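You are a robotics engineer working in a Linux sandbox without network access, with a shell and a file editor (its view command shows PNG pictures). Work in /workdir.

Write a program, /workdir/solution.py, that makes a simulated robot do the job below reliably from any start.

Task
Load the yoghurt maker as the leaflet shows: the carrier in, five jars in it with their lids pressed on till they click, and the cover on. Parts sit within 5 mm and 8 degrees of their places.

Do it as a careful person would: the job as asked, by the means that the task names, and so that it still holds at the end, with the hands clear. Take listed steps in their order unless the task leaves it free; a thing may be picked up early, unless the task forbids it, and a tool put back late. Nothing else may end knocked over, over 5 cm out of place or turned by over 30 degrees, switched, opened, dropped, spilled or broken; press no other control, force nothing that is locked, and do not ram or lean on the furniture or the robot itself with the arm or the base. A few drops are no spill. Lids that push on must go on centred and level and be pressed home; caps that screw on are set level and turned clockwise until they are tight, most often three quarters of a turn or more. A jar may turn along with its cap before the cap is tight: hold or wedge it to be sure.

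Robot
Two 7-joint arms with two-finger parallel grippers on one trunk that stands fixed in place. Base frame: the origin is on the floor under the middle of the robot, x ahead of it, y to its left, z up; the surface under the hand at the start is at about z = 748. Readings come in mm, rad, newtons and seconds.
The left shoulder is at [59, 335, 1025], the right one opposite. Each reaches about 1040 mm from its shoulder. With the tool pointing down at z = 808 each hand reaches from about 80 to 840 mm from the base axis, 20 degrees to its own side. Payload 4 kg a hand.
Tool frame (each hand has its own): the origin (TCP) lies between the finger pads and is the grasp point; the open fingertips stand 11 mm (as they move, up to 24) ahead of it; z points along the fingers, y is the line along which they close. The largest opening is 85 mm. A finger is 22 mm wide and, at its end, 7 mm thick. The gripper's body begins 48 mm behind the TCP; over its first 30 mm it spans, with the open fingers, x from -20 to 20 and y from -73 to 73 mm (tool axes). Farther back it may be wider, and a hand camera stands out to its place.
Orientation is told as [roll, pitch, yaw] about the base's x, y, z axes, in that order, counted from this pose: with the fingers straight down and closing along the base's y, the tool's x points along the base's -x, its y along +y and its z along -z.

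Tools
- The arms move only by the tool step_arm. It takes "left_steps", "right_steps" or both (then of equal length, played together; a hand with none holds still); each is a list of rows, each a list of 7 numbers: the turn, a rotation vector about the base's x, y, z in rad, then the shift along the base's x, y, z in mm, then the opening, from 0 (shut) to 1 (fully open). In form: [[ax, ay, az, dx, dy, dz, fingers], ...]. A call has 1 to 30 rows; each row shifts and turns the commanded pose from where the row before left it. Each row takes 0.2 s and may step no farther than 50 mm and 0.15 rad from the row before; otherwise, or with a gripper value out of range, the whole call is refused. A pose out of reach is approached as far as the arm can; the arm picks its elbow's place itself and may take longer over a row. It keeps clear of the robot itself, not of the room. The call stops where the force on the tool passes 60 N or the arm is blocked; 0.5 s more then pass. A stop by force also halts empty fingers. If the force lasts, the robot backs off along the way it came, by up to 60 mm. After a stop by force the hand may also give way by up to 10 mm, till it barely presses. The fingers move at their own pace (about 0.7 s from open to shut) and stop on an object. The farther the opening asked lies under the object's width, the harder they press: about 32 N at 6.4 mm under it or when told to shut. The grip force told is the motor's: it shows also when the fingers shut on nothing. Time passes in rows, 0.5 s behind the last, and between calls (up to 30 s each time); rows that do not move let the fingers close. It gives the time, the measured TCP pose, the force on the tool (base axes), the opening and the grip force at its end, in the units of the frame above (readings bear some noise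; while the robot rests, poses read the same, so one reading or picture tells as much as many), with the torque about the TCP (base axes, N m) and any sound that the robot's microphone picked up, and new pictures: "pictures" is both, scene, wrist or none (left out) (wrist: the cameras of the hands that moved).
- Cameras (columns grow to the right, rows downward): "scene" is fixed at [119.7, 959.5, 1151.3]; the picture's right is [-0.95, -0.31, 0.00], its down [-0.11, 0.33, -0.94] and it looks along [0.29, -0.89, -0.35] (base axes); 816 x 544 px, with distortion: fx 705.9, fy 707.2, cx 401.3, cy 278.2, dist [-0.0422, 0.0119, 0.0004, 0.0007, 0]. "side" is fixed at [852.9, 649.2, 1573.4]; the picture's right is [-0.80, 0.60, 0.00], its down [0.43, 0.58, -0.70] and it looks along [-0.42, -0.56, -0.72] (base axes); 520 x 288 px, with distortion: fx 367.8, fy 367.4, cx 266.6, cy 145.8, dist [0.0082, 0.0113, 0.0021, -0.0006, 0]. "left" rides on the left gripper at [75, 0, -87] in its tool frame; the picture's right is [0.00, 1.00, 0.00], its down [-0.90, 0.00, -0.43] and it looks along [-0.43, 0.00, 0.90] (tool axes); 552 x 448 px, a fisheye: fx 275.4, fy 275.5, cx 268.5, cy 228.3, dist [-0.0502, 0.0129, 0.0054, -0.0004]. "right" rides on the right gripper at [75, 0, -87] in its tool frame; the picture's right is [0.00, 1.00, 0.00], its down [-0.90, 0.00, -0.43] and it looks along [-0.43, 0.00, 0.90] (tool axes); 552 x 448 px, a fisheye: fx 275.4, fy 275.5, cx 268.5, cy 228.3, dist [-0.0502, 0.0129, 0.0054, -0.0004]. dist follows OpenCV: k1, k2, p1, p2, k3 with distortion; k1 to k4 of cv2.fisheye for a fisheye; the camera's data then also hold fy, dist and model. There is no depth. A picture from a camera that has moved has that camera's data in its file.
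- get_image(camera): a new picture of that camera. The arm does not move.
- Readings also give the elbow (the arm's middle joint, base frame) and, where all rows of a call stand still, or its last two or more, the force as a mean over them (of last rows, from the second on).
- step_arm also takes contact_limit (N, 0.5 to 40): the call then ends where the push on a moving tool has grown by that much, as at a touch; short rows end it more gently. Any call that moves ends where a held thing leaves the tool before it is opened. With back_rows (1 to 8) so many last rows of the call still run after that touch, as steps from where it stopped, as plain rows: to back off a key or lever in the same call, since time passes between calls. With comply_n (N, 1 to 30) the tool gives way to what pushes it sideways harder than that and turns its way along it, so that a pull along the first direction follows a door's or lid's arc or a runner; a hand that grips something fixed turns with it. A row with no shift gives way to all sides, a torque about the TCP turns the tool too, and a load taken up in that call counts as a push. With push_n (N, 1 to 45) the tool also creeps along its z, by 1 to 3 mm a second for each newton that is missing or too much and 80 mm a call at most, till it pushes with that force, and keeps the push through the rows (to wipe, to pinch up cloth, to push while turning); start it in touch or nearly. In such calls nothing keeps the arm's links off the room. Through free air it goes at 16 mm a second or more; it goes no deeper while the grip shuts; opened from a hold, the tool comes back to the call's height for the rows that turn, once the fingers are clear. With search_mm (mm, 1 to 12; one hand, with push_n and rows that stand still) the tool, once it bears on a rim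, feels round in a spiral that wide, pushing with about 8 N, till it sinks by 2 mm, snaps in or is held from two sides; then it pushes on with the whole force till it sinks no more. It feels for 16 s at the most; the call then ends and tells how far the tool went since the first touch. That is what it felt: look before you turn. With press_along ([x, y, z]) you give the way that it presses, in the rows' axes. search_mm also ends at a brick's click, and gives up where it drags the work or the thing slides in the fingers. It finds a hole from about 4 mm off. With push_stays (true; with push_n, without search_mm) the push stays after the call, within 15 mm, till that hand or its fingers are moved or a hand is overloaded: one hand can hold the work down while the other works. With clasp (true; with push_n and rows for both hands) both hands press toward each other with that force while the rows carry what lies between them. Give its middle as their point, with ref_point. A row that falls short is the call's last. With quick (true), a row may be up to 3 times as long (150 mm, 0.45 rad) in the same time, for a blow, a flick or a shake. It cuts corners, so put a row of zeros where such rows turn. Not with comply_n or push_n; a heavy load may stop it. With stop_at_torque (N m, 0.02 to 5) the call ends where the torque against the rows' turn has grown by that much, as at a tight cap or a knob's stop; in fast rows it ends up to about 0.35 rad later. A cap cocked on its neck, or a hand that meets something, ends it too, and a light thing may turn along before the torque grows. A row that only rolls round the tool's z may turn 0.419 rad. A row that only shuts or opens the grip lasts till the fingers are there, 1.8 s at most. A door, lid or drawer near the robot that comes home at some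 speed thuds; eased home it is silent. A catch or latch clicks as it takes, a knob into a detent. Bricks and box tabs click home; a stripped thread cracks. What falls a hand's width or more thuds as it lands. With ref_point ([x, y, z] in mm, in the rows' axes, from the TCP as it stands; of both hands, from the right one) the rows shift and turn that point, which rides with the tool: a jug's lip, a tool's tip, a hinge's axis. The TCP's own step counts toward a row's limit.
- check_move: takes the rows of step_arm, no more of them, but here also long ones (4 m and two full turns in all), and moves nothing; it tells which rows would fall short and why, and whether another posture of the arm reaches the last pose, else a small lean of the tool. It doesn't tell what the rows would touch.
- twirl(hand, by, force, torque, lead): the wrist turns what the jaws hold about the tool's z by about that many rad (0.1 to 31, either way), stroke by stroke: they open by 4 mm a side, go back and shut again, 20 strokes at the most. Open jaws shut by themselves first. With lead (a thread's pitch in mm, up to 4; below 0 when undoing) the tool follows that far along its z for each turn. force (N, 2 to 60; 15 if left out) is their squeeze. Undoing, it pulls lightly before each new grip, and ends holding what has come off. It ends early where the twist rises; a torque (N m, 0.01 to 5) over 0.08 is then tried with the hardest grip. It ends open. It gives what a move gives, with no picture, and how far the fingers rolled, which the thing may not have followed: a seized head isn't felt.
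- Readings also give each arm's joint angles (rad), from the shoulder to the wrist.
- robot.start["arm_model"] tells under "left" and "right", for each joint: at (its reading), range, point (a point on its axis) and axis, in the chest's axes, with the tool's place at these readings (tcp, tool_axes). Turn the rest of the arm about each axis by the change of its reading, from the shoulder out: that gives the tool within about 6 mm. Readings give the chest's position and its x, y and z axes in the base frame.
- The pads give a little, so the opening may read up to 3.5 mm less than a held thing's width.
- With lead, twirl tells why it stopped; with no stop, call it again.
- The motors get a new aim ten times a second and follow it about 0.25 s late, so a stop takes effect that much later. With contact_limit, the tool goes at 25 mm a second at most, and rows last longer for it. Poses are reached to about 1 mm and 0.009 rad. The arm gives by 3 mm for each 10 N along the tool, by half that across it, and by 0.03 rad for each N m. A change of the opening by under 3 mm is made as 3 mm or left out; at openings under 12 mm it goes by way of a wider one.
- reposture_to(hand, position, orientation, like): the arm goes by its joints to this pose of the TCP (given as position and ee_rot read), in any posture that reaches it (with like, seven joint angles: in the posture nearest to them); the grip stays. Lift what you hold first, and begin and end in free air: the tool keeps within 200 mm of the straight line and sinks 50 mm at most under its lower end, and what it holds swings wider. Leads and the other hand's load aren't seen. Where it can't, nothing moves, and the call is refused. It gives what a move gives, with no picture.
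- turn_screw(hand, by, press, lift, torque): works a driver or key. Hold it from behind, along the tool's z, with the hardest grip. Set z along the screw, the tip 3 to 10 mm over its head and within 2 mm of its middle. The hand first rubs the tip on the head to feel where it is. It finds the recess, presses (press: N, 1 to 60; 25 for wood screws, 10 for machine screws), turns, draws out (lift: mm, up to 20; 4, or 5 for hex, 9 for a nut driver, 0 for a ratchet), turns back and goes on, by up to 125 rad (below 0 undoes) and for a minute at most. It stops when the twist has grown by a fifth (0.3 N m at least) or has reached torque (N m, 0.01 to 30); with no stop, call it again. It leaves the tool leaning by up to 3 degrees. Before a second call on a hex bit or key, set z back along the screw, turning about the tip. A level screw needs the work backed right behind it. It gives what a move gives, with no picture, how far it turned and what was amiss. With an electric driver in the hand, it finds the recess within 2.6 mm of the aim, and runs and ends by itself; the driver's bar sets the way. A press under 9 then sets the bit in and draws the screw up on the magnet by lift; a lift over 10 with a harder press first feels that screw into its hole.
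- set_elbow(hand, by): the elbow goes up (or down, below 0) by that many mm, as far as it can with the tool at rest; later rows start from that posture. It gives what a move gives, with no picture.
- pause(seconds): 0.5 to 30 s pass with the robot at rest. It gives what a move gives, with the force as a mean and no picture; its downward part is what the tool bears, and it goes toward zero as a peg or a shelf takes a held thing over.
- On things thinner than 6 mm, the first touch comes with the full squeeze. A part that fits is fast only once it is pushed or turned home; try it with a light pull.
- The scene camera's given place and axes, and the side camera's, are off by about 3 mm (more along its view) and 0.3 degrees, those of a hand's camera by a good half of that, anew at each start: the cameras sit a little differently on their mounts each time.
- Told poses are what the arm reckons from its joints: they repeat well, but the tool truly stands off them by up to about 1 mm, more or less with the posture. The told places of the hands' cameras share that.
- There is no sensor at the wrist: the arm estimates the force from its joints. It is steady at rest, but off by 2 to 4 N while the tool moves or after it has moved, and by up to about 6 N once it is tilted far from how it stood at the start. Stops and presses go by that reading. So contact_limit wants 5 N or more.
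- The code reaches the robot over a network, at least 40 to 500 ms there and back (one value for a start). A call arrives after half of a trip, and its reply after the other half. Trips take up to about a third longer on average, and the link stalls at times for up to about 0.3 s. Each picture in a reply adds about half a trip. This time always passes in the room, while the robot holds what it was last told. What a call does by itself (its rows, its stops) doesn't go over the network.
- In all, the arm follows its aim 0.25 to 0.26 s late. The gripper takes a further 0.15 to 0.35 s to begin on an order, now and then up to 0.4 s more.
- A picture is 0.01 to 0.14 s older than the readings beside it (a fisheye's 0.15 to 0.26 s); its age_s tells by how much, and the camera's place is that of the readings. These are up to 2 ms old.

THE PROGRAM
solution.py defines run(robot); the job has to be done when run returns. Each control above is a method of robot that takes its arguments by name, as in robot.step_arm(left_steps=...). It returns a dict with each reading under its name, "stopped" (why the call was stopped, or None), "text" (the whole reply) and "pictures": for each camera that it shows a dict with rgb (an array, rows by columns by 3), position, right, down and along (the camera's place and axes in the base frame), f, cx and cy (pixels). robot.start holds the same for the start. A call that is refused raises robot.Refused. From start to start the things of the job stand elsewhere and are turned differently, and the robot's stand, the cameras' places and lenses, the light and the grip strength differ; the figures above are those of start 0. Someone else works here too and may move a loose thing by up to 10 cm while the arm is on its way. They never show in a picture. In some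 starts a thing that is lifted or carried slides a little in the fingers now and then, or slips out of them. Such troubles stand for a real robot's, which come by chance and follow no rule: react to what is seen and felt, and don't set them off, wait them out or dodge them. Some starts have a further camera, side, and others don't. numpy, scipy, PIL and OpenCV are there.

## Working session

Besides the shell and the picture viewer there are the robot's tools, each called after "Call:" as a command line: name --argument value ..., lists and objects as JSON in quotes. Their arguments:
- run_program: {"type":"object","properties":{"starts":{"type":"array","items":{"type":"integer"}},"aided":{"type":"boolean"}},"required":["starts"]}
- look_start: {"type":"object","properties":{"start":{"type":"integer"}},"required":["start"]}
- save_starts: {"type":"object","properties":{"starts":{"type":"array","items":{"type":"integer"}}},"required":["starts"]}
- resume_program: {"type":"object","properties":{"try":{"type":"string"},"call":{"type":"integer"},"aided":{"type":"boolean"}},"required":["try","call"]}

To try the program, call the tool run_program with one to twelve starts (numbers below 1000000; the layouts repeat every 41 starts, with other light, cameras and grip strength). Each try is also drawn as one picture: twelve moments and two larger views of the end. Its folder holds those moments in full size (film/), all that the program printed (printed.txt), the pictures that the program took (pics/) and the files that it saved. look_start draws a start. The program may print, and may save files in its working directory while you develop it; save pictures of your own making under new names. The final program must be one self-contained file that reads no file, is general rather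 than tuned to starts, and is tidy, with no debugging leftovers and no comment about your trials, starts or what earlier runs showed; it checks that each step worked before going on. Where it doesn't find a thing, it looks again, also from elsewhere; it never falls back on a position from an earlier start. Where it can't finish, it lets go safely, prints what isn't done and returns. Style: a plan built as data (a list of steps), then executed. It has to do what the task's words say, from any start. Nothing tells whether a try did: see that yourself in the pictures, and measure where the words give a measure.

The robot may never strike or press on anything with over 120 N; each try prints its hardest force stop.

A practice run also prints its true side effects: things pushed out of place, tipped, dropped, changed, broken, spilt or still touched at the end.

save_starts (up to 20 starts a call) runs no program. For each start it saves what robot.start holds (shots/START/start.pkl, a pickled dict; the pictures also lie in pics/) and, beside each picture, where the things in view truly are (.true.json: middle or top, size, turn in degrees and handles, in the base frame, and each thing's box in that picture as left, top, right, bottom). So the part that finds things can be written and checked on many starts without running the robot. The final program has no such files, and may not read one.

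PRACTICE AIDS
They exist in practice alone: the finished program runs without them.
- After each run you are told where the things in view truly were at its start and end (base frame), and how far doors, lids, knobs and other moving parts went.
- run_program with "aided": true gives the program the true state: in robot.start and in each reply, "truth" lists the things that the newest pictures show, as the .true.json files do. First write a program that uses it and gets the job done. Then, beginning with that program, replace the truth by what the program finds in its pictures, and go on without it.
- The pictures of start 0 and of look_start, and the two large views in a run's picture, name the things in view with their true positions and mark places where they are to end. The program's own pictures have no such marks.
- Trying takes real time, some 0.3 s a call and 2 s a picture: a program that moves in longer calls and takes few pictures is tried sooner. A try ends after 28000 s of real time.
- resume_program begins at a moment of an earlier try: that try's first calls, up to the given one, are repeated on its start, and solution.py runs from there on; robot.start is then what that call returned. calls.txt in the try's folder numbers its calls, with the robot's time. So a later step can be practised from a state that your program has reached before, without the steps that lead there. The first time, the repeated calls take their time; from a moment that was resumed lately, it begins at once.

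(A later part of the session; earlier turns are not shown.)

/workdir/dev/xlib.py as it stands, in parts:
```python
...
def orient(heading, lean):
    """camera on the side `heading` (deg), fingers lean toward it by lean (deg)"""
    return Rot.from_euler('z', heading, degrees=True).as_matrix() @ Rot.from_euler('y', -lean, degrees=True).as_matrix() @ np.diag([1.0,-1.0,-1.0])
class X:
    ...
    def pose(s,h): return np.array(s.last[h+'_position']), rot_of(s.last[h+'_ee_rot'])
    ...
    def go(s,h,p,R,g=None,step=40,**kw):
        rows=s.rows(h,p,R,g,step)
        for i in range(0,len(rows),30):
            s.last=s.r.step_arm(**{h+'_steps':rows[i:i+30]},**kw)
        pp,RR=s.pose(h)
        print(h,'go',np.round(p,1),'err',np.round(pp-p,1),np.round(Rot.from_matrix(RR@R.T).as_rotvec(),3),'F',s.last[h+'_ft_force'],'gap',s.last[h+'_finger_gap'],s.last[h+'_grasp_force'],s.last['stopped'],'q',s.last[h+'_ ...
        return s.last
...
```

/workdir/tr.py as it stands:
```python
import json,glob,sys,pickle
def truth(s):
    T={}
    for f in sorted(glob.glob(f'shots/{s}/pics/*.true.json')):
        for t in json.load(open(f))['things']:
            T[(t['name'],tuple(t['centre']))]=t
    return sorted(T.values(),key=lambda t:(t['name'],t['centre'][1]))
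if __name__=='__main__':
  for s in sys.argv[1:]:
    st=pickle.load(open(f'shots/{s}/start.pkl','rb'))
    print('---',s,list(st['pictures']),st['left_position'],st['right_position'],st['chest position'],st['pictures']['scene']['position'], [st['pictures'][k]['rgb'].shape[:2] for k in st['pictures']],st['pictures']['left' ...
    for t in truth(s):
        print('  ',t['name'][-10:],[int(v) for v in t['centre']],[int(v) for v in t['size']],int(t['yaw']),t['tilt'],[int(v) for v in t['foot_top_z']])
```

View /workdir/v/a.png

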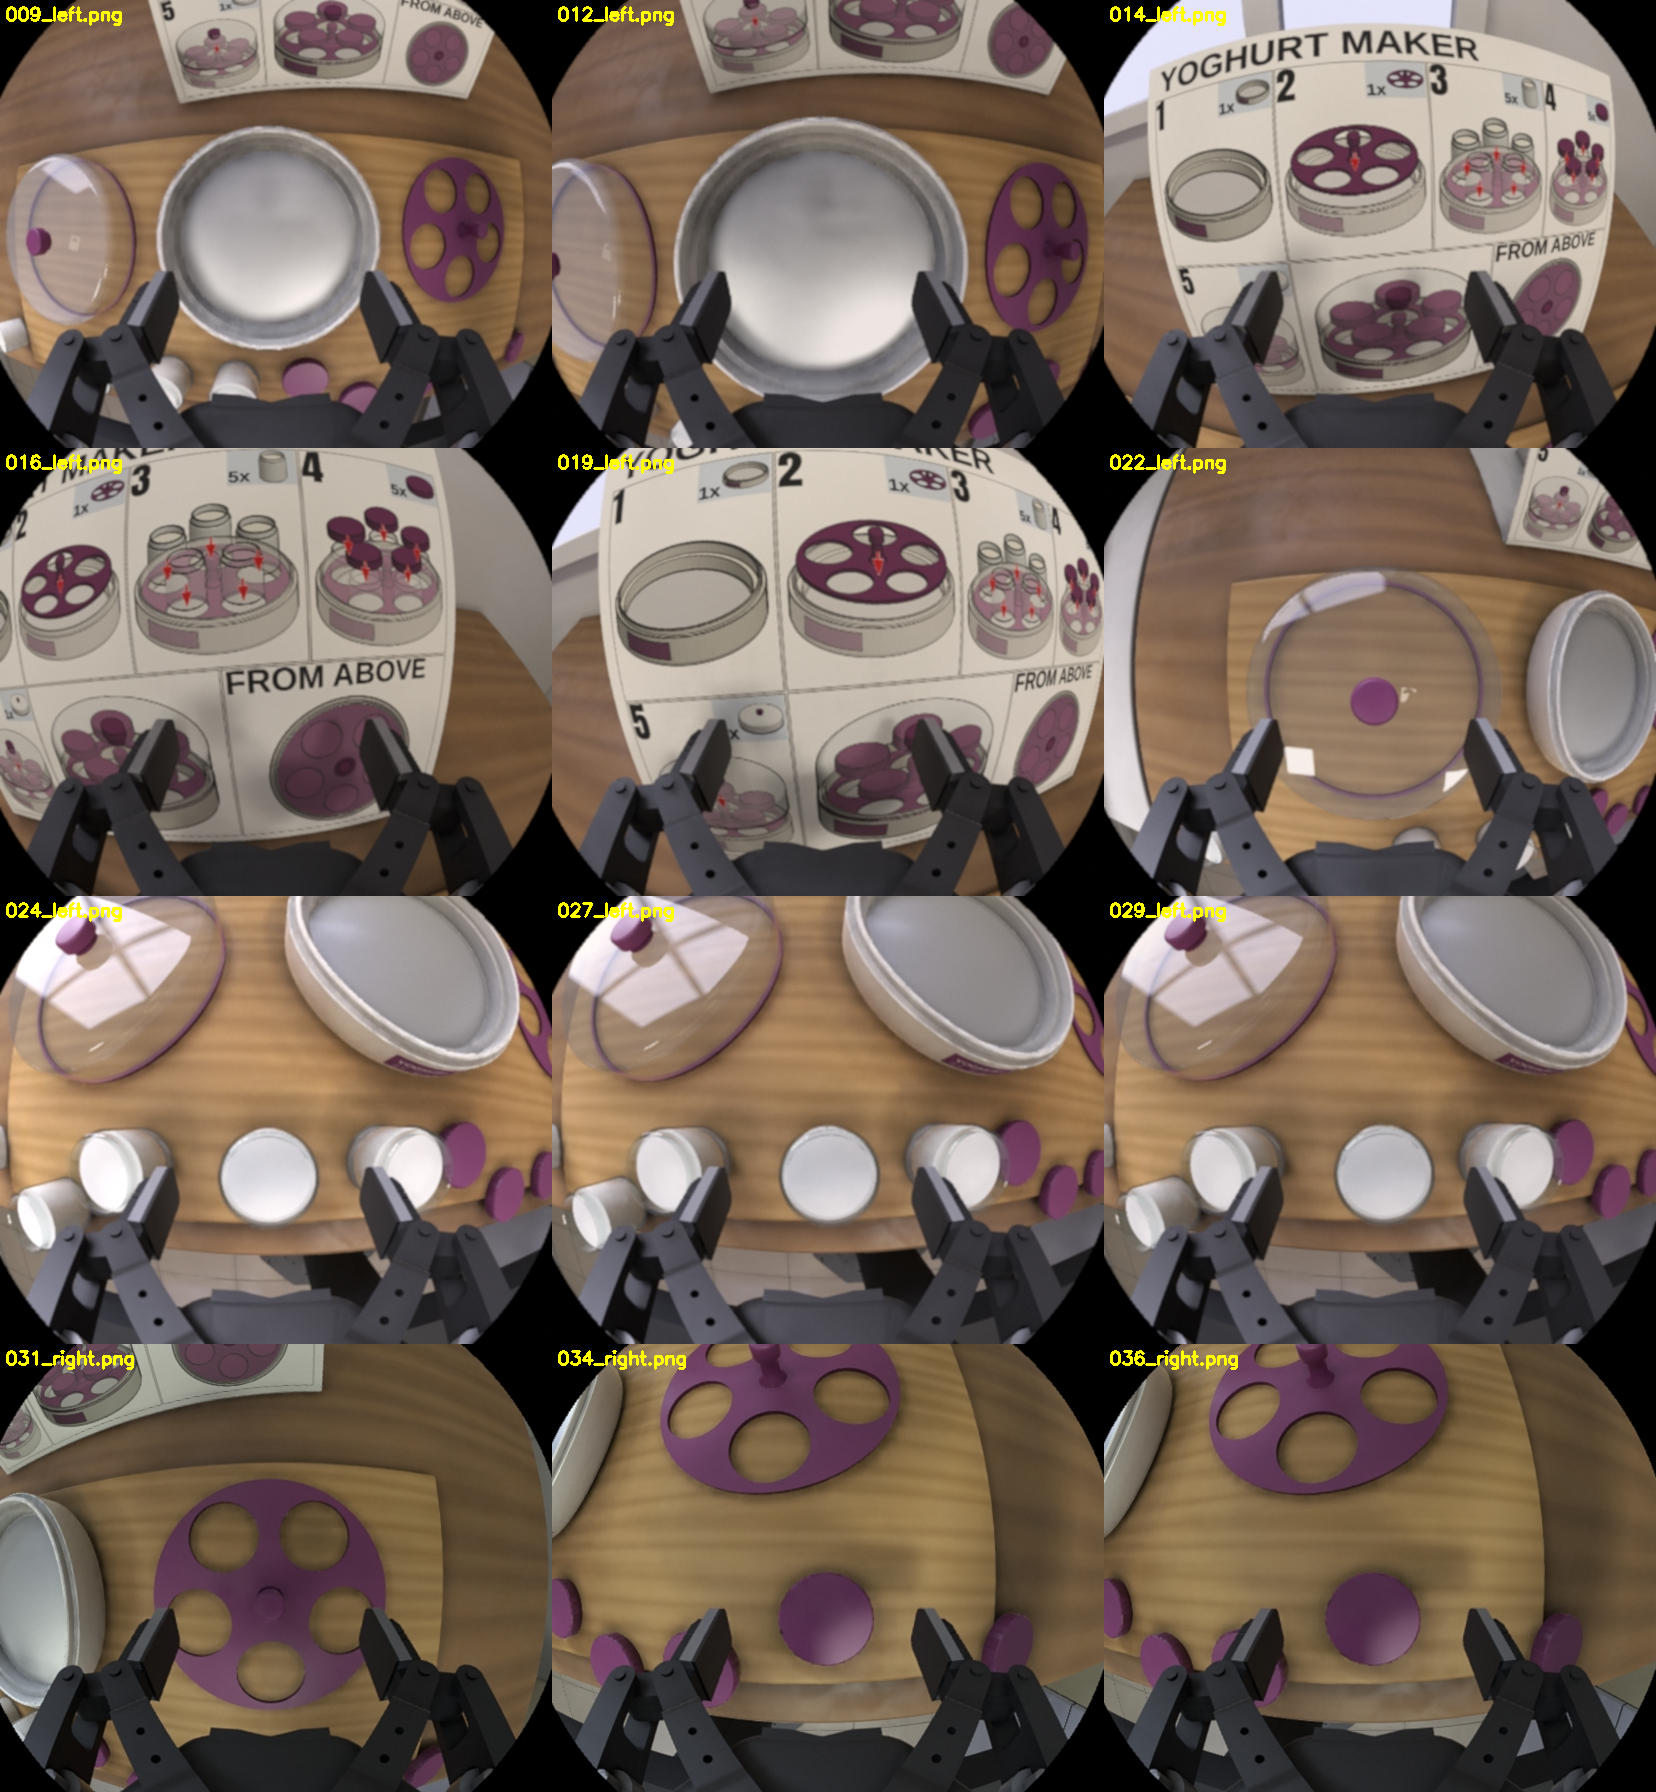

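```bash
cd /workdir; cat > dev/cam.py <<'E'
import numpy as np, cv2, json
class Cam:
    def __init__(s,d):
        s.p=np.array(d['position'],float); s.A=np.array([d['right'],d['down'],d['along']],float)
        s.f=np.array([d['f'],d.get('fy',d['f'])]); s.c=np.array([d['cx'],d['cy']]); s.k=np.array(d.get('dist',[0]*5),float); s.fish=d.get('model')=='fisheye'
        s.rgb=d.get('rgb')
    def proj(s,P):
        q=(np.asarray(P,float)-s.p)@s.A.T
        if s.fish:
            r=np.hypot(q[...,0],q[...,1])+1e-9; t=np.arctan2(r,q[...,2]); t2=t*t; k=s.k
            td=t*(1+t2*(k[0]+t2*(k[1]+t2*(k[2]+t2*k[3]))))
            return q[...,:2]*(td/r)[...,None]*s.f+s.c
        x=q[...,0]/q[...,2]; y=q[...,1]/q[...,2]; r2=x*x+y*y; k=s.k; g=1+r2*(k[0]+r2*(k[1]+r2*k[4]))
        return np.stack([x*g+2*k[2]*x*y+k[3]*(r2+2*x*x), y*g+k[2]*(r2+2*y*y)+2*k[3]*x*y],-1)*s.f+s.c
    def ray(s,uv):
        m=(np.asarray(uv,float)-s.c)/s.f; td=np.linalg.norm(m,axis=-1)+1e-9; t=td.copy(); k=s.k
        for _ in range(8):
            t2=t*t; t=td/(1+t2*(k[0]+t2*(k[1]+t2*(k[2]+t2*k[3]))))
        q=np.concatenate([m*(np.sin(t)/td)[...,None],np.cos(t)[...,None]],-1)
        return q@s.A
def load(f):
    d=json.load(open(f.replace('.png','.json'))); d['rgb']=cv2.imread(f)[:,:,::-1].copy(); return Cam(d)
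def plane(cam,o,ex,ey,w,h,res):
    u,v=np.meshgrid((np.arange(int(w/res))+.5)*res-w/2,(np.arange(int(h/res))+.5)*res-h/2)
    P=np.array(o)+u[...,None]*np.array(ex)+v[...,None]*np.array(ey)
    m=cam.proj(P).astype(np.float32)
    return cv2.remap(cam.rgb,m[...,0],m[...,1],cv2.INTER_CUBIC)
def save(n,im): cv2.imwrite(n,im[:,:,::-1])
E
python3 - <<'E'
import sys; sys.path.insert(0,'dev')
from cam import *
a=np.radians(6); ex=np.array([np.sin(a),-np.cos(a),0]); f=np.array([np.cos(a),np.sin(a),0])
t=np.radians(60); ey=-(f*np.cos(t)+np.array([0,0,1])*np.sin(t))
o=np.array([832,-18,881])-f*18
ims=[plane(load(f'runs/005_start0/pics/{n}_left.png'),o,ex,ey,440,320,0.4) for n in ('019','016')]
save('v/a.png',np.vstack(ims))
E
```

```text
(no output)
```

View /workdir/v/a.png

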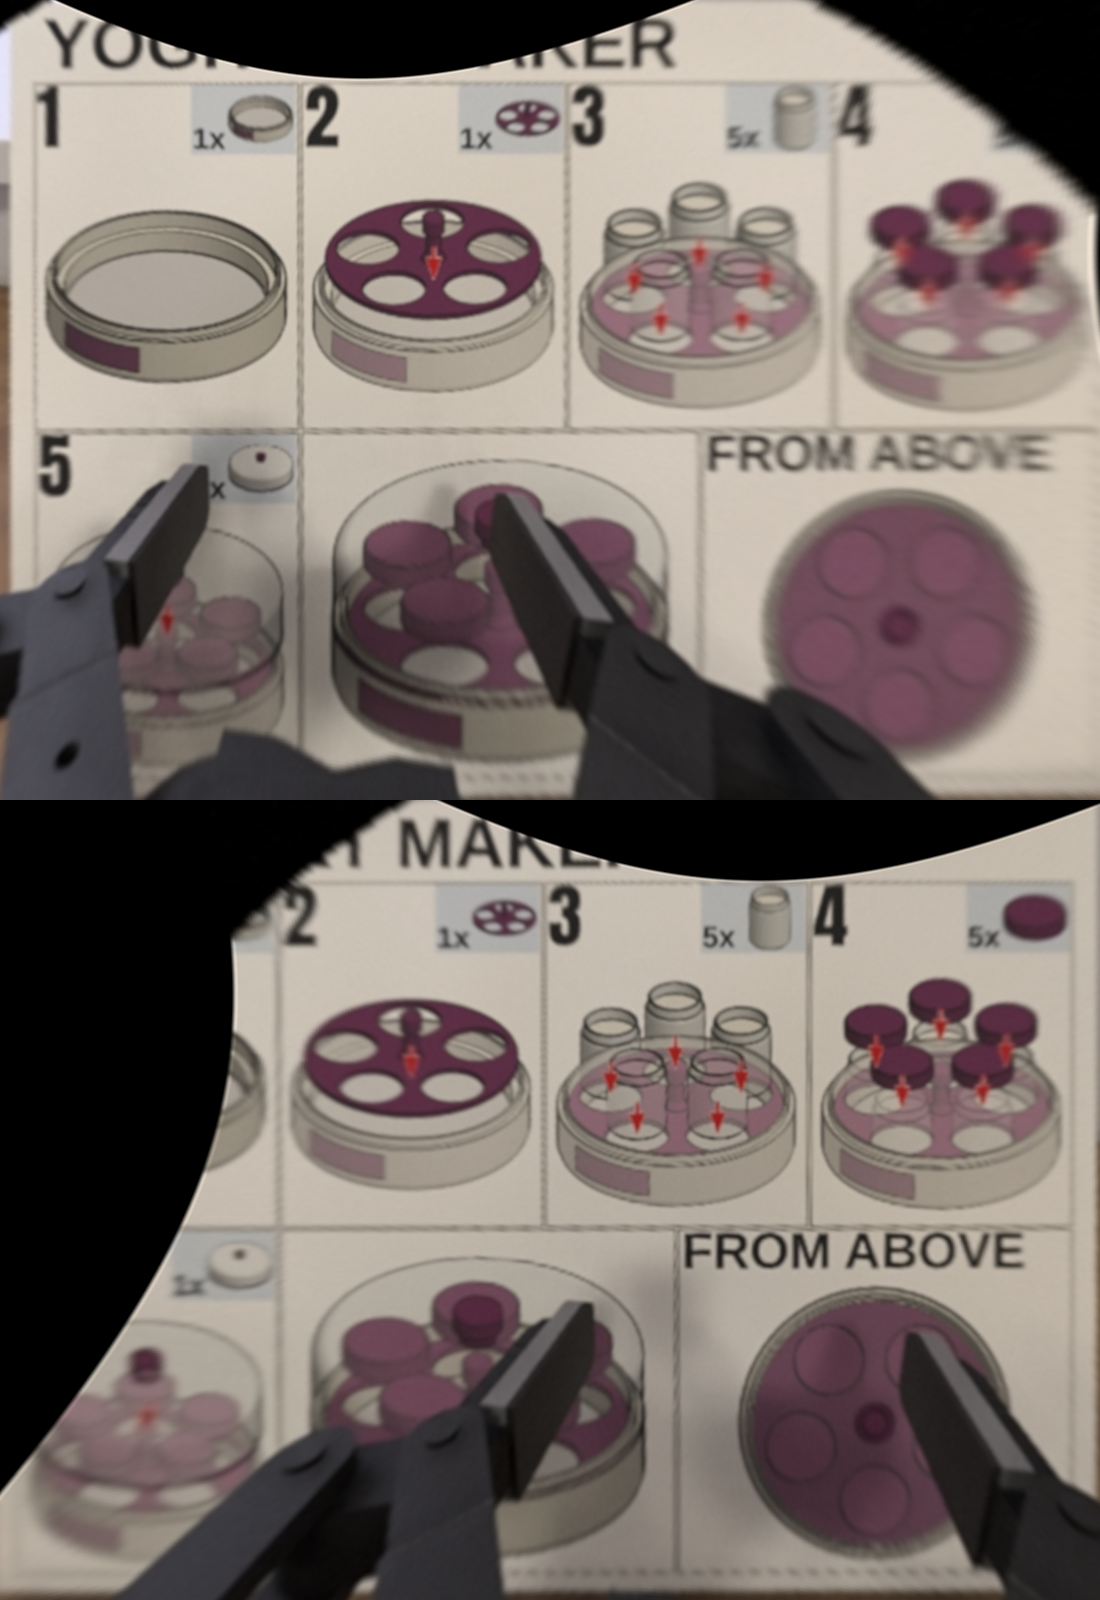

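```bash
cd /workdir; python3 - <<'E'
import sys; sys.path.insert(0,'dev')
from cam import *
def top(n,c,w,res): 
    im=plane(load(f'runs/005_start0/pics/{n}.png'),c,[0,-1,0],[-1,0,0],w,w,res).copy()
    N=im.shape[0]
    for k in range(-12,13):
        x=int(N/2+k*10/res); cv2.line(im,(x,N//2-4),(x,N//2+4),(0,255,0),1); cv2.line(im,(N//2-4,x),(N//2+4,x),(0,255,0),1)
    return im
a=top('031_right',[556,-185,763],240,.3); b=top('012_left',[547,69,818],240,.3); c=top('022_left',[543,334,762],240,.3); d=top('024_left',[373,190,815],240,.3)
save('v/a.png',np.vstack([np.hstack([a,b]),np.hstack([c,d])]))
E
```

```text
(no output)
```

View /workdir/v/a.png

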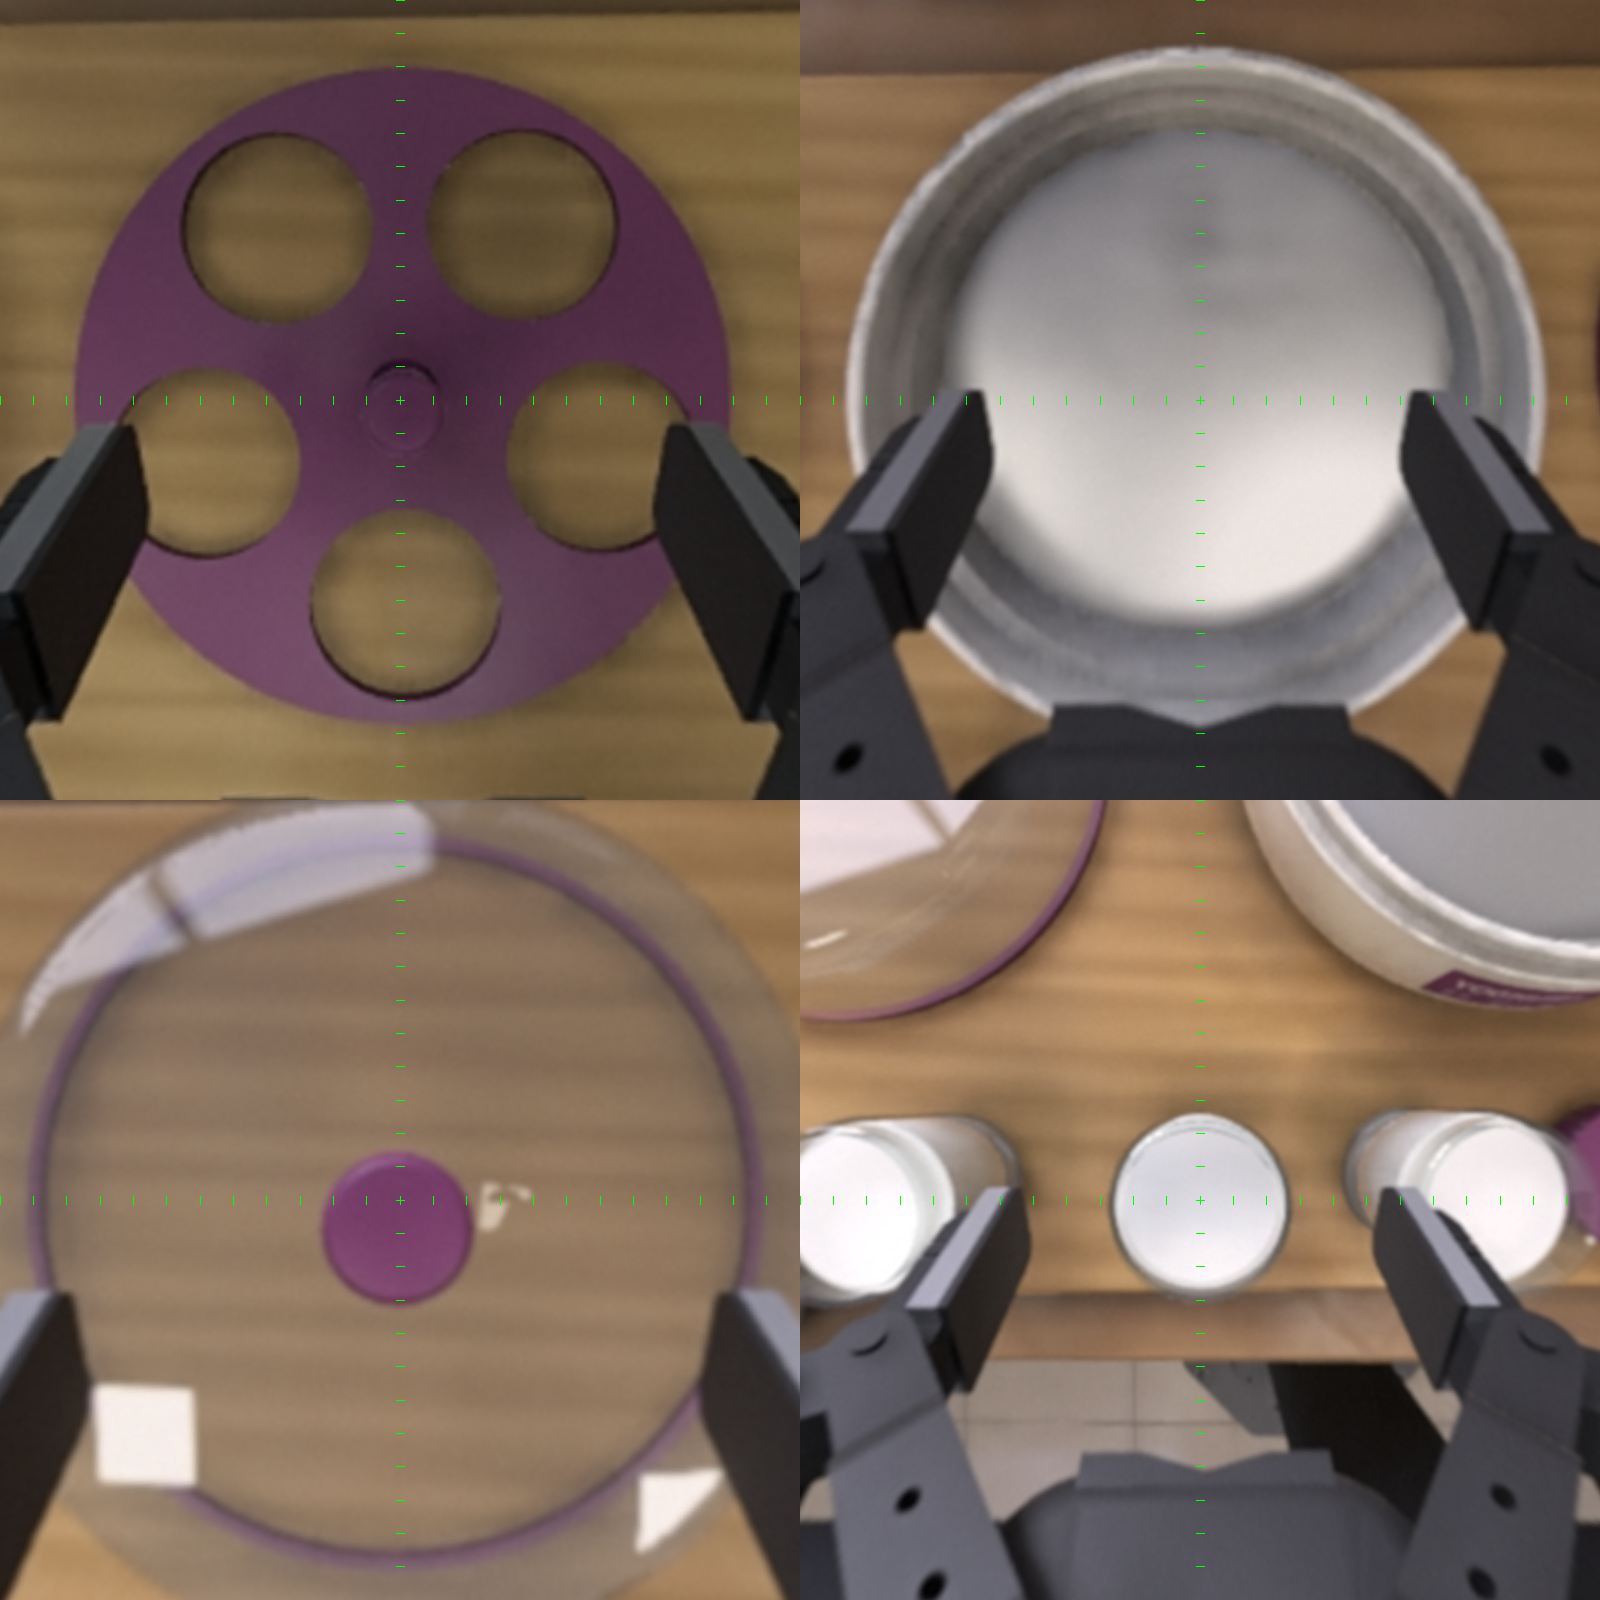

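```bash
cd /workdir; cat > dev/prof.py <<'E'
import sys; sys.path.insert(0,'dev'); sys.path.insert(0,'.')
from cam import *
from tr import truth
def prof(cam,c,w,h,res):
    c=np.array(c,float); d=c-cam.p; d[2]=0; d/=np.linalg.norm(d); ex=np.array([d[1],-d[0],0])
    im=plane(cam,c,ex,[0,0,-1],w,h,res).copy(); H,W=im.shape[:2]
    for k in range(-12,13):
        x=int(W/2+k*10/res); y=int(H/2+k*10/res); cv2.line(im,(x,H//2-3),(x,H//2+3),(0,255,0),1); cv2.line(im,(W//2-3,y),(W//2+3,y),(0,255,0),1)
    return im
if __name__=='__main__':
    out=[]
    for s,name,i in [(7,'jar',4),(0,'jar',3),(8,'lid',1),(8,'carrier',0),(7,'cover',0),(16,'jar',4)]:
        cam=load(f'shots/{s}/pics/000_scene.png'); t=[t for t in truth(s) if t['name'].endswith(name)][i]
        c=t['centre'][:2]+[t['foot_top_z'][1]-20]
        out.append(prof(cam,c,100,120,0.2))
    cam=load('shots/8/pics/000_scene.png'); t=[t for t in truth(8) if t['name'].endswith('base')][0]
    b=prof(cam,t['centre'][:2]+[818],270,108,0.18)
    save('v/a.png',np.vstack([np.hstack(out[:3]),np.hstack(out[3:]),b[:,:1500]]))
E
python3 dev/prof.py
```

```text
(no output)
```

View /workdir/v/a.png

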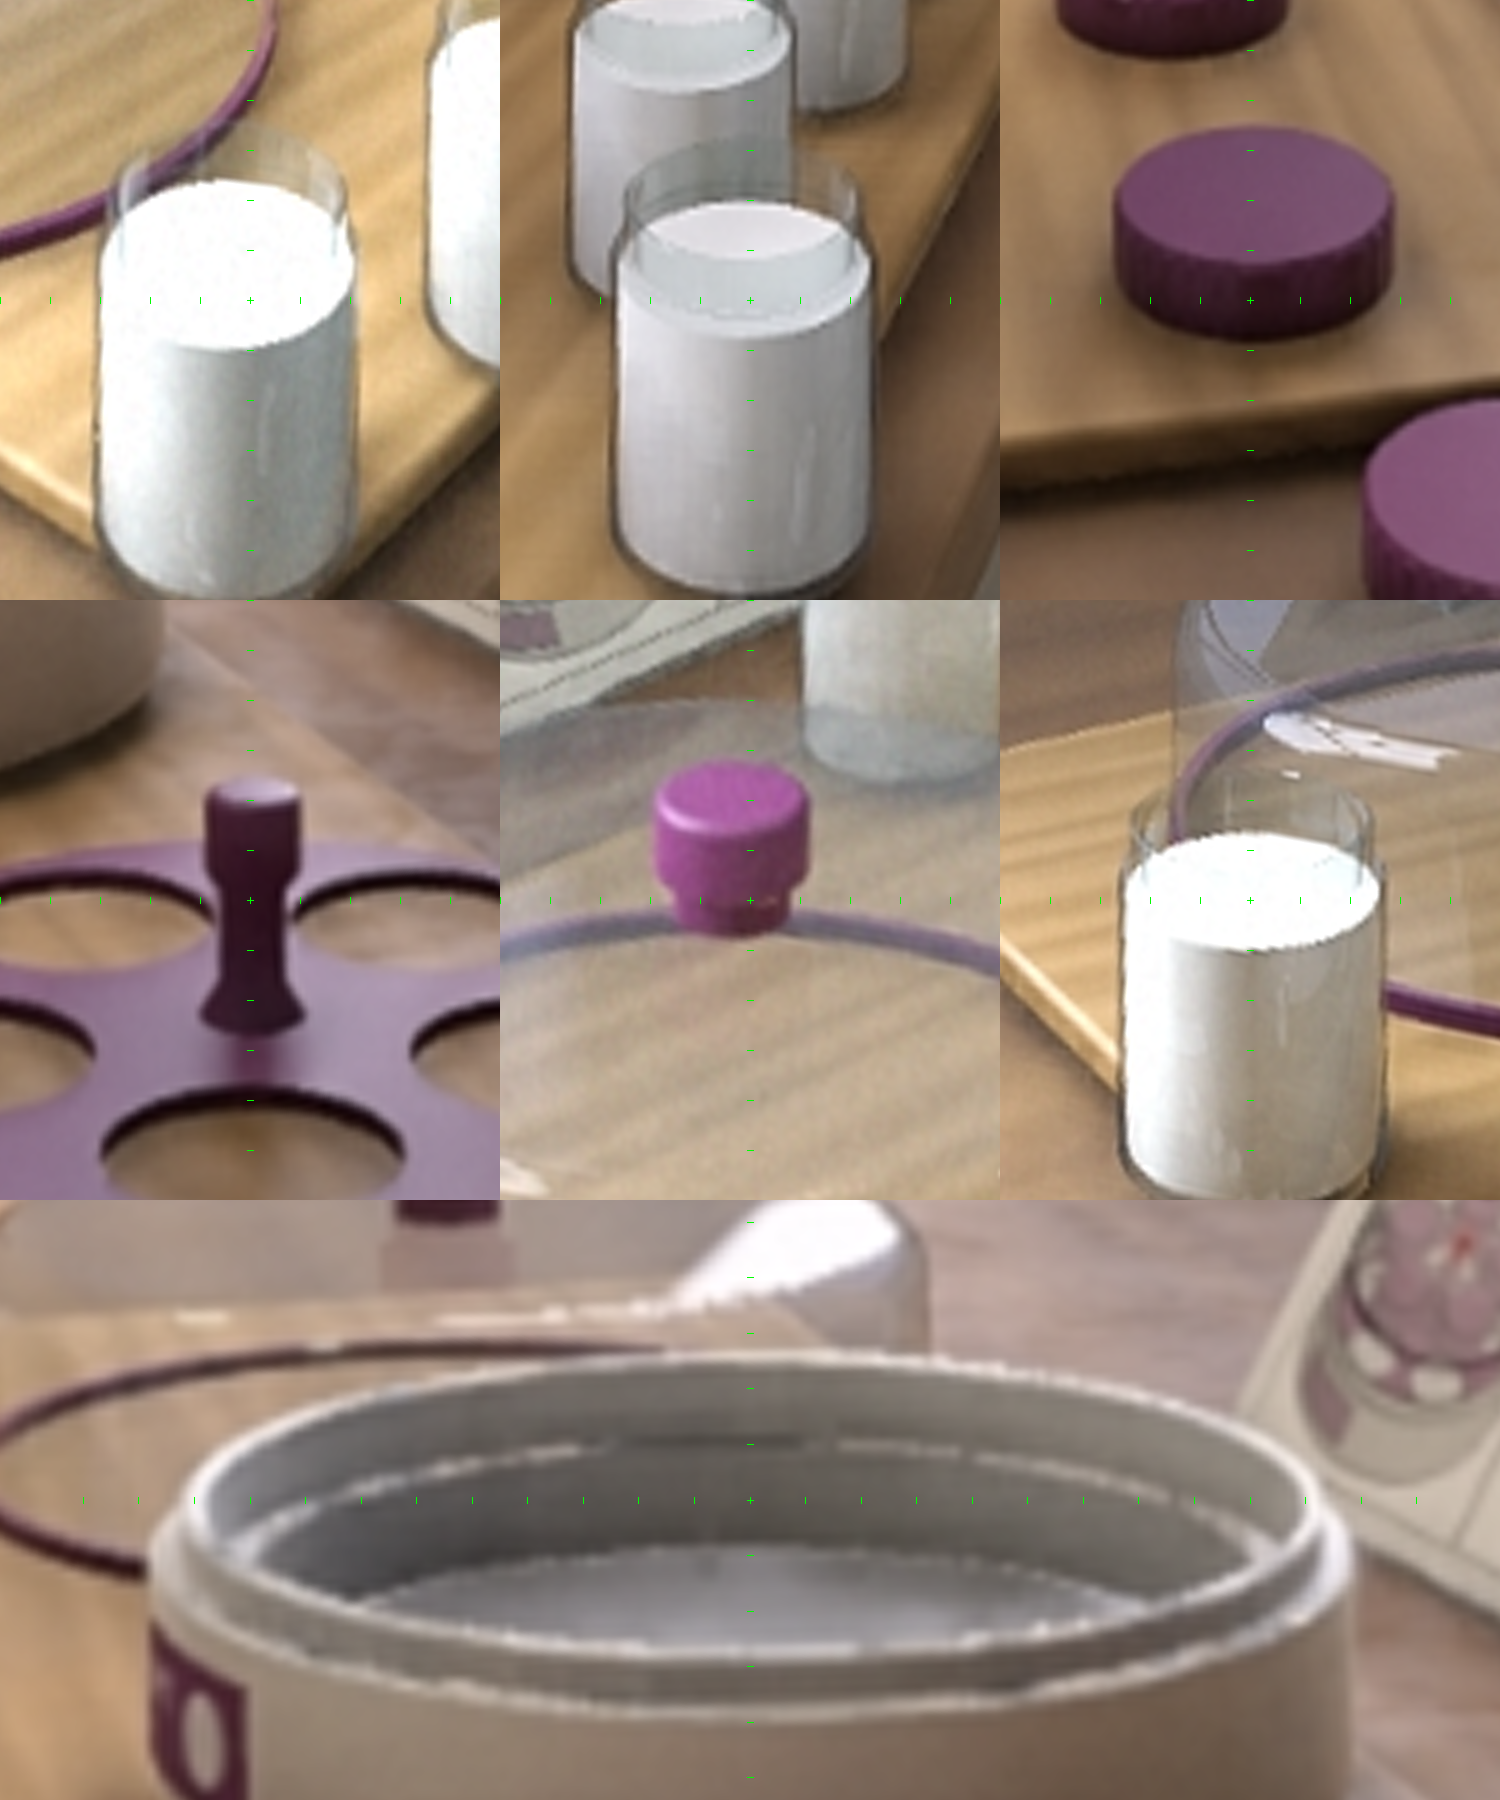

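```bash
cd /workdir; cat > dev/e2.py <<'E'
def run(robot):
    x=X(robot)
    T=robot.start['truth']
    g=lambda n,T=T:[t for t in T if t['name'].endswith(n)]
    log=[]
    def pic(h,tag=''):
        r=x.pic(h); log.append((tag,h,r['pictures'][h],r['truth'],{k:v for k,v in x.last.items() if k not in('pictures','truth')})); return r['truth']
    def show(T,n,near):
        t=min(g(n,T),key=lambda t:np.linalg.norm(np.array(t['centre'])-near)); print('   TRUE',n,t['centre'],t['yaw'],t['tilt'],t['foot_top_z'])
    def grip(h,v):
        x.g[h]=v; x.last=robot.step_arm(**{h+'_steps':[[0]*6+[v]]}); print(h,'grip',v,x.last[h+'_finger_gap'],x.last[h+'_grasp_force'],x.last[h+'_ft_force'],x.last[h+'_position'],x.last['clock'])
    def extra():
        print('   TEXT',[l for l in x.last['text'].split('\n') if not l.startswith(('left_','right_','chest','clock'))])
    Z=np.array([0,0,1.])
    p,R=x.pose('left'); x.go('left',p,orient(-90,0)); x.go('left',[450,350,1000],orient(0,0))
    p,R=x.pose('right'); x.go('right',p,orient(90,0)); x.go('right',p,orient(0,0))
    b=g('base')[0]; B=np.array(b['centre'][:2]+[760.]); c=g('carrier')[0]; C=np.array(c['centre'][:2]+[760.])
    dy=(b['yaw']-c['yaw']+36)%72-36
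    h='right'; R=orient(20-dy,15)
    x.go(h,C+Z*130,R,0.6); pic(h,'carrier pre')
    x.go(h,C+Z*46,R,step=25)
    for i in range(3): x.go(h,C+Z*46,R)
    pic(h,'carrier at'); grip(h,0); pic(h,'carrier grip')
    x.go(h,C+Z*150,R,step=25); show(pic(h,'carrier up'),'carrier',C)
    R=orient(20,15); x.go(h,B+Z*150,R,step=25); x.go(h,B+Z*115,R,step=25); x.go(h,B+Z*115,R); show(pic(h,'carrier over'),'carrier',B)
    x.go(h,B+Z*70,R,step=5,contact_limit=8); extra(); show(pic(h,'carrier down'),'carrier',B)
    grip(h,0.5); p,_=x.pose(h); x.go(h,p+Z*70,R); show(pic(h,'carrier in'),'carrier',B)
    x.go(h,[450,-300,1000],orient(0,0),1)
    holes=[B+62*np.array([np.cos(a),np.sin(a),0]) for a in np.radians(b['yaw']-90+72*np.arange(5))]
    holes.sort(key=lambda p:-p[0])
    h='left'
    for j,H in zip(g('jar'),holes):
        J=np.array(j['centre'][:2]+[j['foot_top_z'][0]]); R=orient(-60,15)
        x.go(h,J+Z*130,R,0.9); pic(h,'jar pre'); x.go(h,J+Z*55,R,step=25); x.go(h,J+Z*55,R); pic(h,'jar at'); grip(h,0)
        x.go(h,J+Z*170,R,step=25); show(pic(h,'jar up'),'jar',J+Z*150)
        R=orient(-25,15); x.go(h,H+Z*170,R,step=30); pic(h,'jar high'); x.go(h,H+Z*115,R,step=20); x.go(h,H+Z*115,R); show(pic(h,'jar over'),'jar',H)
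        x.go(h,H+Z*55,R,step=5,contact_limit=8); extra(); show(pic(h,'jar down'),'jar',H)
        grip(h,0.8); p,_=x.pose(h); x.go(h,p+Z*100,R,step=25); T2=pic(h,'jar in'); show(T2,'jar',H)
    x.go(h,[450,350,1000],orient(0,0),1)
    pickle.dump(log,open('log.pkl','wb'))
    h='right'
    for i,(l,H) in enumerate(zip(g('lid'),holes)):
        L=np.array(l['centre'][:2]+[l['foot_top_z'][0]]); R=orient(60,15)
        j=min(g('jar',T2),key=lambda t:np.linalg.norm(np.array(t['centre'])-H)); J=np.array(j['centre'][:2]+[j['foot_top_z'][1]])
        x.go(h,L+Z*100,R,0.9); pic(h,'lid pre'); x.go(h,L+Z*23,R,step=25); x.go(h,L+Z*23,R); pic(h,'lid at'); grip(h,0)
        x.go(h,L+Z*170,R,step=25); show(pic(h,'lid up'),'lid',L+Z*150)
        R=orient(25,15); x.go(h,J+Z*90,R,step=30); pic(h,'lid high'); x.go(h,J+Z*32,R,step=20); x.go(h,J+Z*32,R); show(pic(h,'lid over'),'lid',J)
        x.go(h,J+Z*0,R,step=3,contact_limit=6); extra(); show(pic(h,'lid touch'),'lid',J)
        for k in range(8):
            p,_=x.pose(h); x.last=robot.step_arm(right_steps=[[0,0,0,0,0,-2,0],[0]*7]); print(x.last['right_position'],x.last['right_ft_force'],x.last['stopped']); extra()
            if 'click' in x.last['text'] or x.last['right_ft_force'][2]>35: break
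        show(pic(h,'lid down'),'lid',J)
        grip(h,0.8); p,_=x.pose(h); x.go(h,p+Z*80,R,step=25); T3=pic(h,'lid in'); show(T3,'lid',J)
    x.go(h,[450,-300,1000],orient(0,0),1)
    pickle.dump(log,open('log.pkl','wb'))
    h='left'; v=g('cover')[0]; V=np.array(v['centre'][:2]+[760.]); R=orient(-25,15)
    x.go(h,V+Z*160,R,0.7); pic(h,'cover pre'); x.go(h,V+Z*87,R,step=25); x.go(h,V+Z*87,R); pic(h,'cover at'); grip(h,0)
    x.go(h,V+Z*205,R,step=25); show(pic(h,'cover up'),'cover',V)
    x.go(h,B+Z*205,R,step=25); pic(h,'cover high'); x.go(h,B+Z*155,R,step=15); x.go(h,B+Z*155,R); show(pic(h,'cover over'),'cover',B)
    x.go(h,B+Z*120,R,step=5,contact_limit=8); extra(); show(pic(h,'cover down'),'cover',B)
    grip(h,0.7); p,_=x.pose(h); x.go(h,p+Z*80,R,step=25); show(pic(h,'cover on'),'cover',B)
    pickle.dump(log,open('log.pkl','wb'))
E
sed -i "s/,'q',s.last\[h+'_joint angles'\]//" dev/xlib.py; cat dev/xlib.py dev/e2.py > solution.py
```

```text
(no output)
```

Call:
run_program --starts '[26]' --aided true

```text
start 26: the program ran to its end; ended at 323 s after 270 calls; force stops 0; side effects: none; picture: runs/006_start26/film.png
truly, at the start (base frame, mm): yoghurt maker base middle [605.0, 37.0, 789.0], turned -92.0 degrees; jar carrier middle [610.0, -279.0, 785.0], turned 0.0 degrees; yoghurt jar middle [432.0, 419.0, 794.0], turned -14.0 degrees; yoghurt jar middle [432.0, 338.0, 794.0], turned 23.0 degrees; yoghurt jar middle [422.0, 218.0, 794.0], turned -89.0 degrees; yoghurt jar middle [423.0, 135.0, 794.0], turned -89.0 degrees; yoghurt jar middle [424.0, 52.0, 794.0], turned -89.0 degrees; maker cover middle [593.0, 279.0, 801.0], turned -89.0 degrees; yoghurt lid middle [394.0, -31.0, 767.0], turned 145.0 degrees; yoghurt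 lid middle [427.0, -113.0, 767.0], turned -89.0 degrees; yoghurt lid middle [399.0, -189.0, 767.0], turned 87.0 degrees; yoghurt lid middle [429.0, -279.0, 767.0], turned -89.0 degrees; yoghurt lid middle [402.0, -448.0, 755.0], turned -39.0 degrees; bamboo board middle [547.0, 13.0, 754.0], turned -89.0 degrees
truly, at the end (base frame, mm): yoghurt maker base middle [605.0, 38.0, 789.0], turned -92.0 degrees; jar carrier middle [606.0, 39.0, 827.0], turned -24.0 degrees; yoghurt jar middle [659.0, 72.0, 816.0], turned 21.0 degrees; yoghurt jar middle [654.0, -1.0, 816.0], turned 58.0 degrees; yoghurt jar middle [593.0, 101.0, 816.0], turned -62.0 degrees; yoghurt jar middle [581.0, -16.0, 816.0], turned -56.0 degrees; yoghurt jar middle [415.0, 139.0, 794.0], turned -89.0 degrees; maker cover middle [605.0, 36.0, 857.0], turned -89.0 degrees; yoghurt lid middle [659.0, 72.0, 849.0], turned 110.0 degrees; yoghurt lid middle [654.0, -1.0, 849.0], turned -123.0 degrees; yoghurt lid middle [594.0, 101.0, 849.0], turned 52.0 degrees; yoghurt lid middle [581.0, -16.0, 848.0], turned -123.0 degrees; yoghurt lid middle [581.0, -16.0, 862.0], turned -75.0 degrees; bamboo board middle [547.0, 13.0, 754.0], turned -89.0 degrees; yoghurt maker leaflet middle [879.0, 25.0, 881.0], turned -84.0 degrees
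 the tool's z of: [3.665, -4.014]"]
[581.2, -15.7, 877.6] [-3.9, -1.9, 18.2] None
   TEXT ["right joints allow a turn about the tool's z of: [3.665, -4.014]"]
[581.3, -15.6, 877.6] [-4.7, -2.3, 20.3] None
   TEXT ["right joints allow a turn about the tool's z of: [3.665, -4.014]"]
   TRUE lid [582.0, -16.0, 848.0] -123.0 0 [840.0, 855.0]
right grip 0.8 68.4 0.1 [0.3, 1.3, -0.6] [581.2, -15.7, 877.6] 299.4
right go [581.2 -15.7 957.6] err [ -1.2  -0.8 -15.5] [-0.004  0.008 -0.004] F [-0.3, 2.2, 0.4] gap 68.4 0.0 None t 300.9
   TRUE lid [581.0, -16.0, 848.0] -123.0 0 [840.0, 855.0]
right go [ 450 -300 1000] err [ 1.1  1.8 -1. ] [0.002 0.004 0.009] F [0.9, 3.5, -0.4] gap 85.2 0.0 None t 304.2
left go [593. 279. 920.] err [-0.2  0.  -0.2] [0.003 0.003 0.004] F [-2.7, -1.4, -0.8] gap 60.0 0.1 None t 306.1
left go [593. 279. 847.] err [-0.2 -0.3  0.4] [ 0.002 -0.001 -0.004] F [-0.8, 0.2, 1.8] gap 60.0 0.0 None t 307.6
left go [593. 279. 847.] err [0.1 0.6 0.2] [-0.007  0.002 -0.004] F [-2.1, -0.7, -0.8] gap 60.0 0.1 None t 308.5
left grip 0 31.6 27.7 [-2.4, 0.0, -0.1] [593.0, 279.7, 847.3] 310.4
left go [593. 279. 965.] err [ 0.2 -0.4 -0.6] [ 0.002 -0.001  0.005] F [-2.3, -0.2, -2.7] gap 31.6 28.1 None t 312.1
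   TRUE cover [594.0, 279.0, 917.0] -89.0 0 [876.0, 959.0]
left go [605.  37. 965.] err [ 0.5  0.  -0.4] [ 0.006  0.    -0.002] F [-1.6, 1.7, -0.4] gap 31.6 27.7 None t 315.0
left go [605.  37. 915.] err [0.2 0.2 0.4] [-0.007 -0.005 -0.001] F [-3.0, -0.5, -0.6] gap 31.6 28.1 None t 316.8
left go [605.  37. 915.] err [-0.3 -0.5 -0.2] [-0.003  0.005 -0.002] F [-0.9, -0.8, -1.0] gap 31.6 28.2 None t 317.7
   TRUE cover [605.0, 37.0, 868.0] -89.0 0 [827.0, 909.0]
left go [605.  37. 880.] err [-0.3 -0.5 25. ] [-0.002  0.001  0.005] F [-0.3, 0.6, 0.5] gap 31.6 27.8 stopped in row 5 (left hand): the force on the tool changed by as much as was asked; the commanded pose now lies on the row's line, as far along as the tool got t 319.7
   TEXT ["left joints allow a turn about the tool's z of: [3.84, -3.665]", "stopped in row 5 (left hand): the force on the tool changed by as much as was asked; the commanded pose now lies on the row's line, as far along as the tool got"]
   TRUE cover [605.0, 37.0, 858.0] -89.0 1 [815.0, 901.0]
left grip 0.7 60.0 0.0 [-0.6, -1.1, 1.0] [605.0, 36.9, 903.7] 321.3
left go [605.   36.9 983.7] err [-0.9  0.2  0.8] [ 0.003  0.003 -0.005] F [-2.7, 0.1, 0.0] gap 60.0 0.2 None t 322.8
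   TRUE cover [605.0, 36.0, 857.0] -89.0 1 [815.0, 899.0]
```

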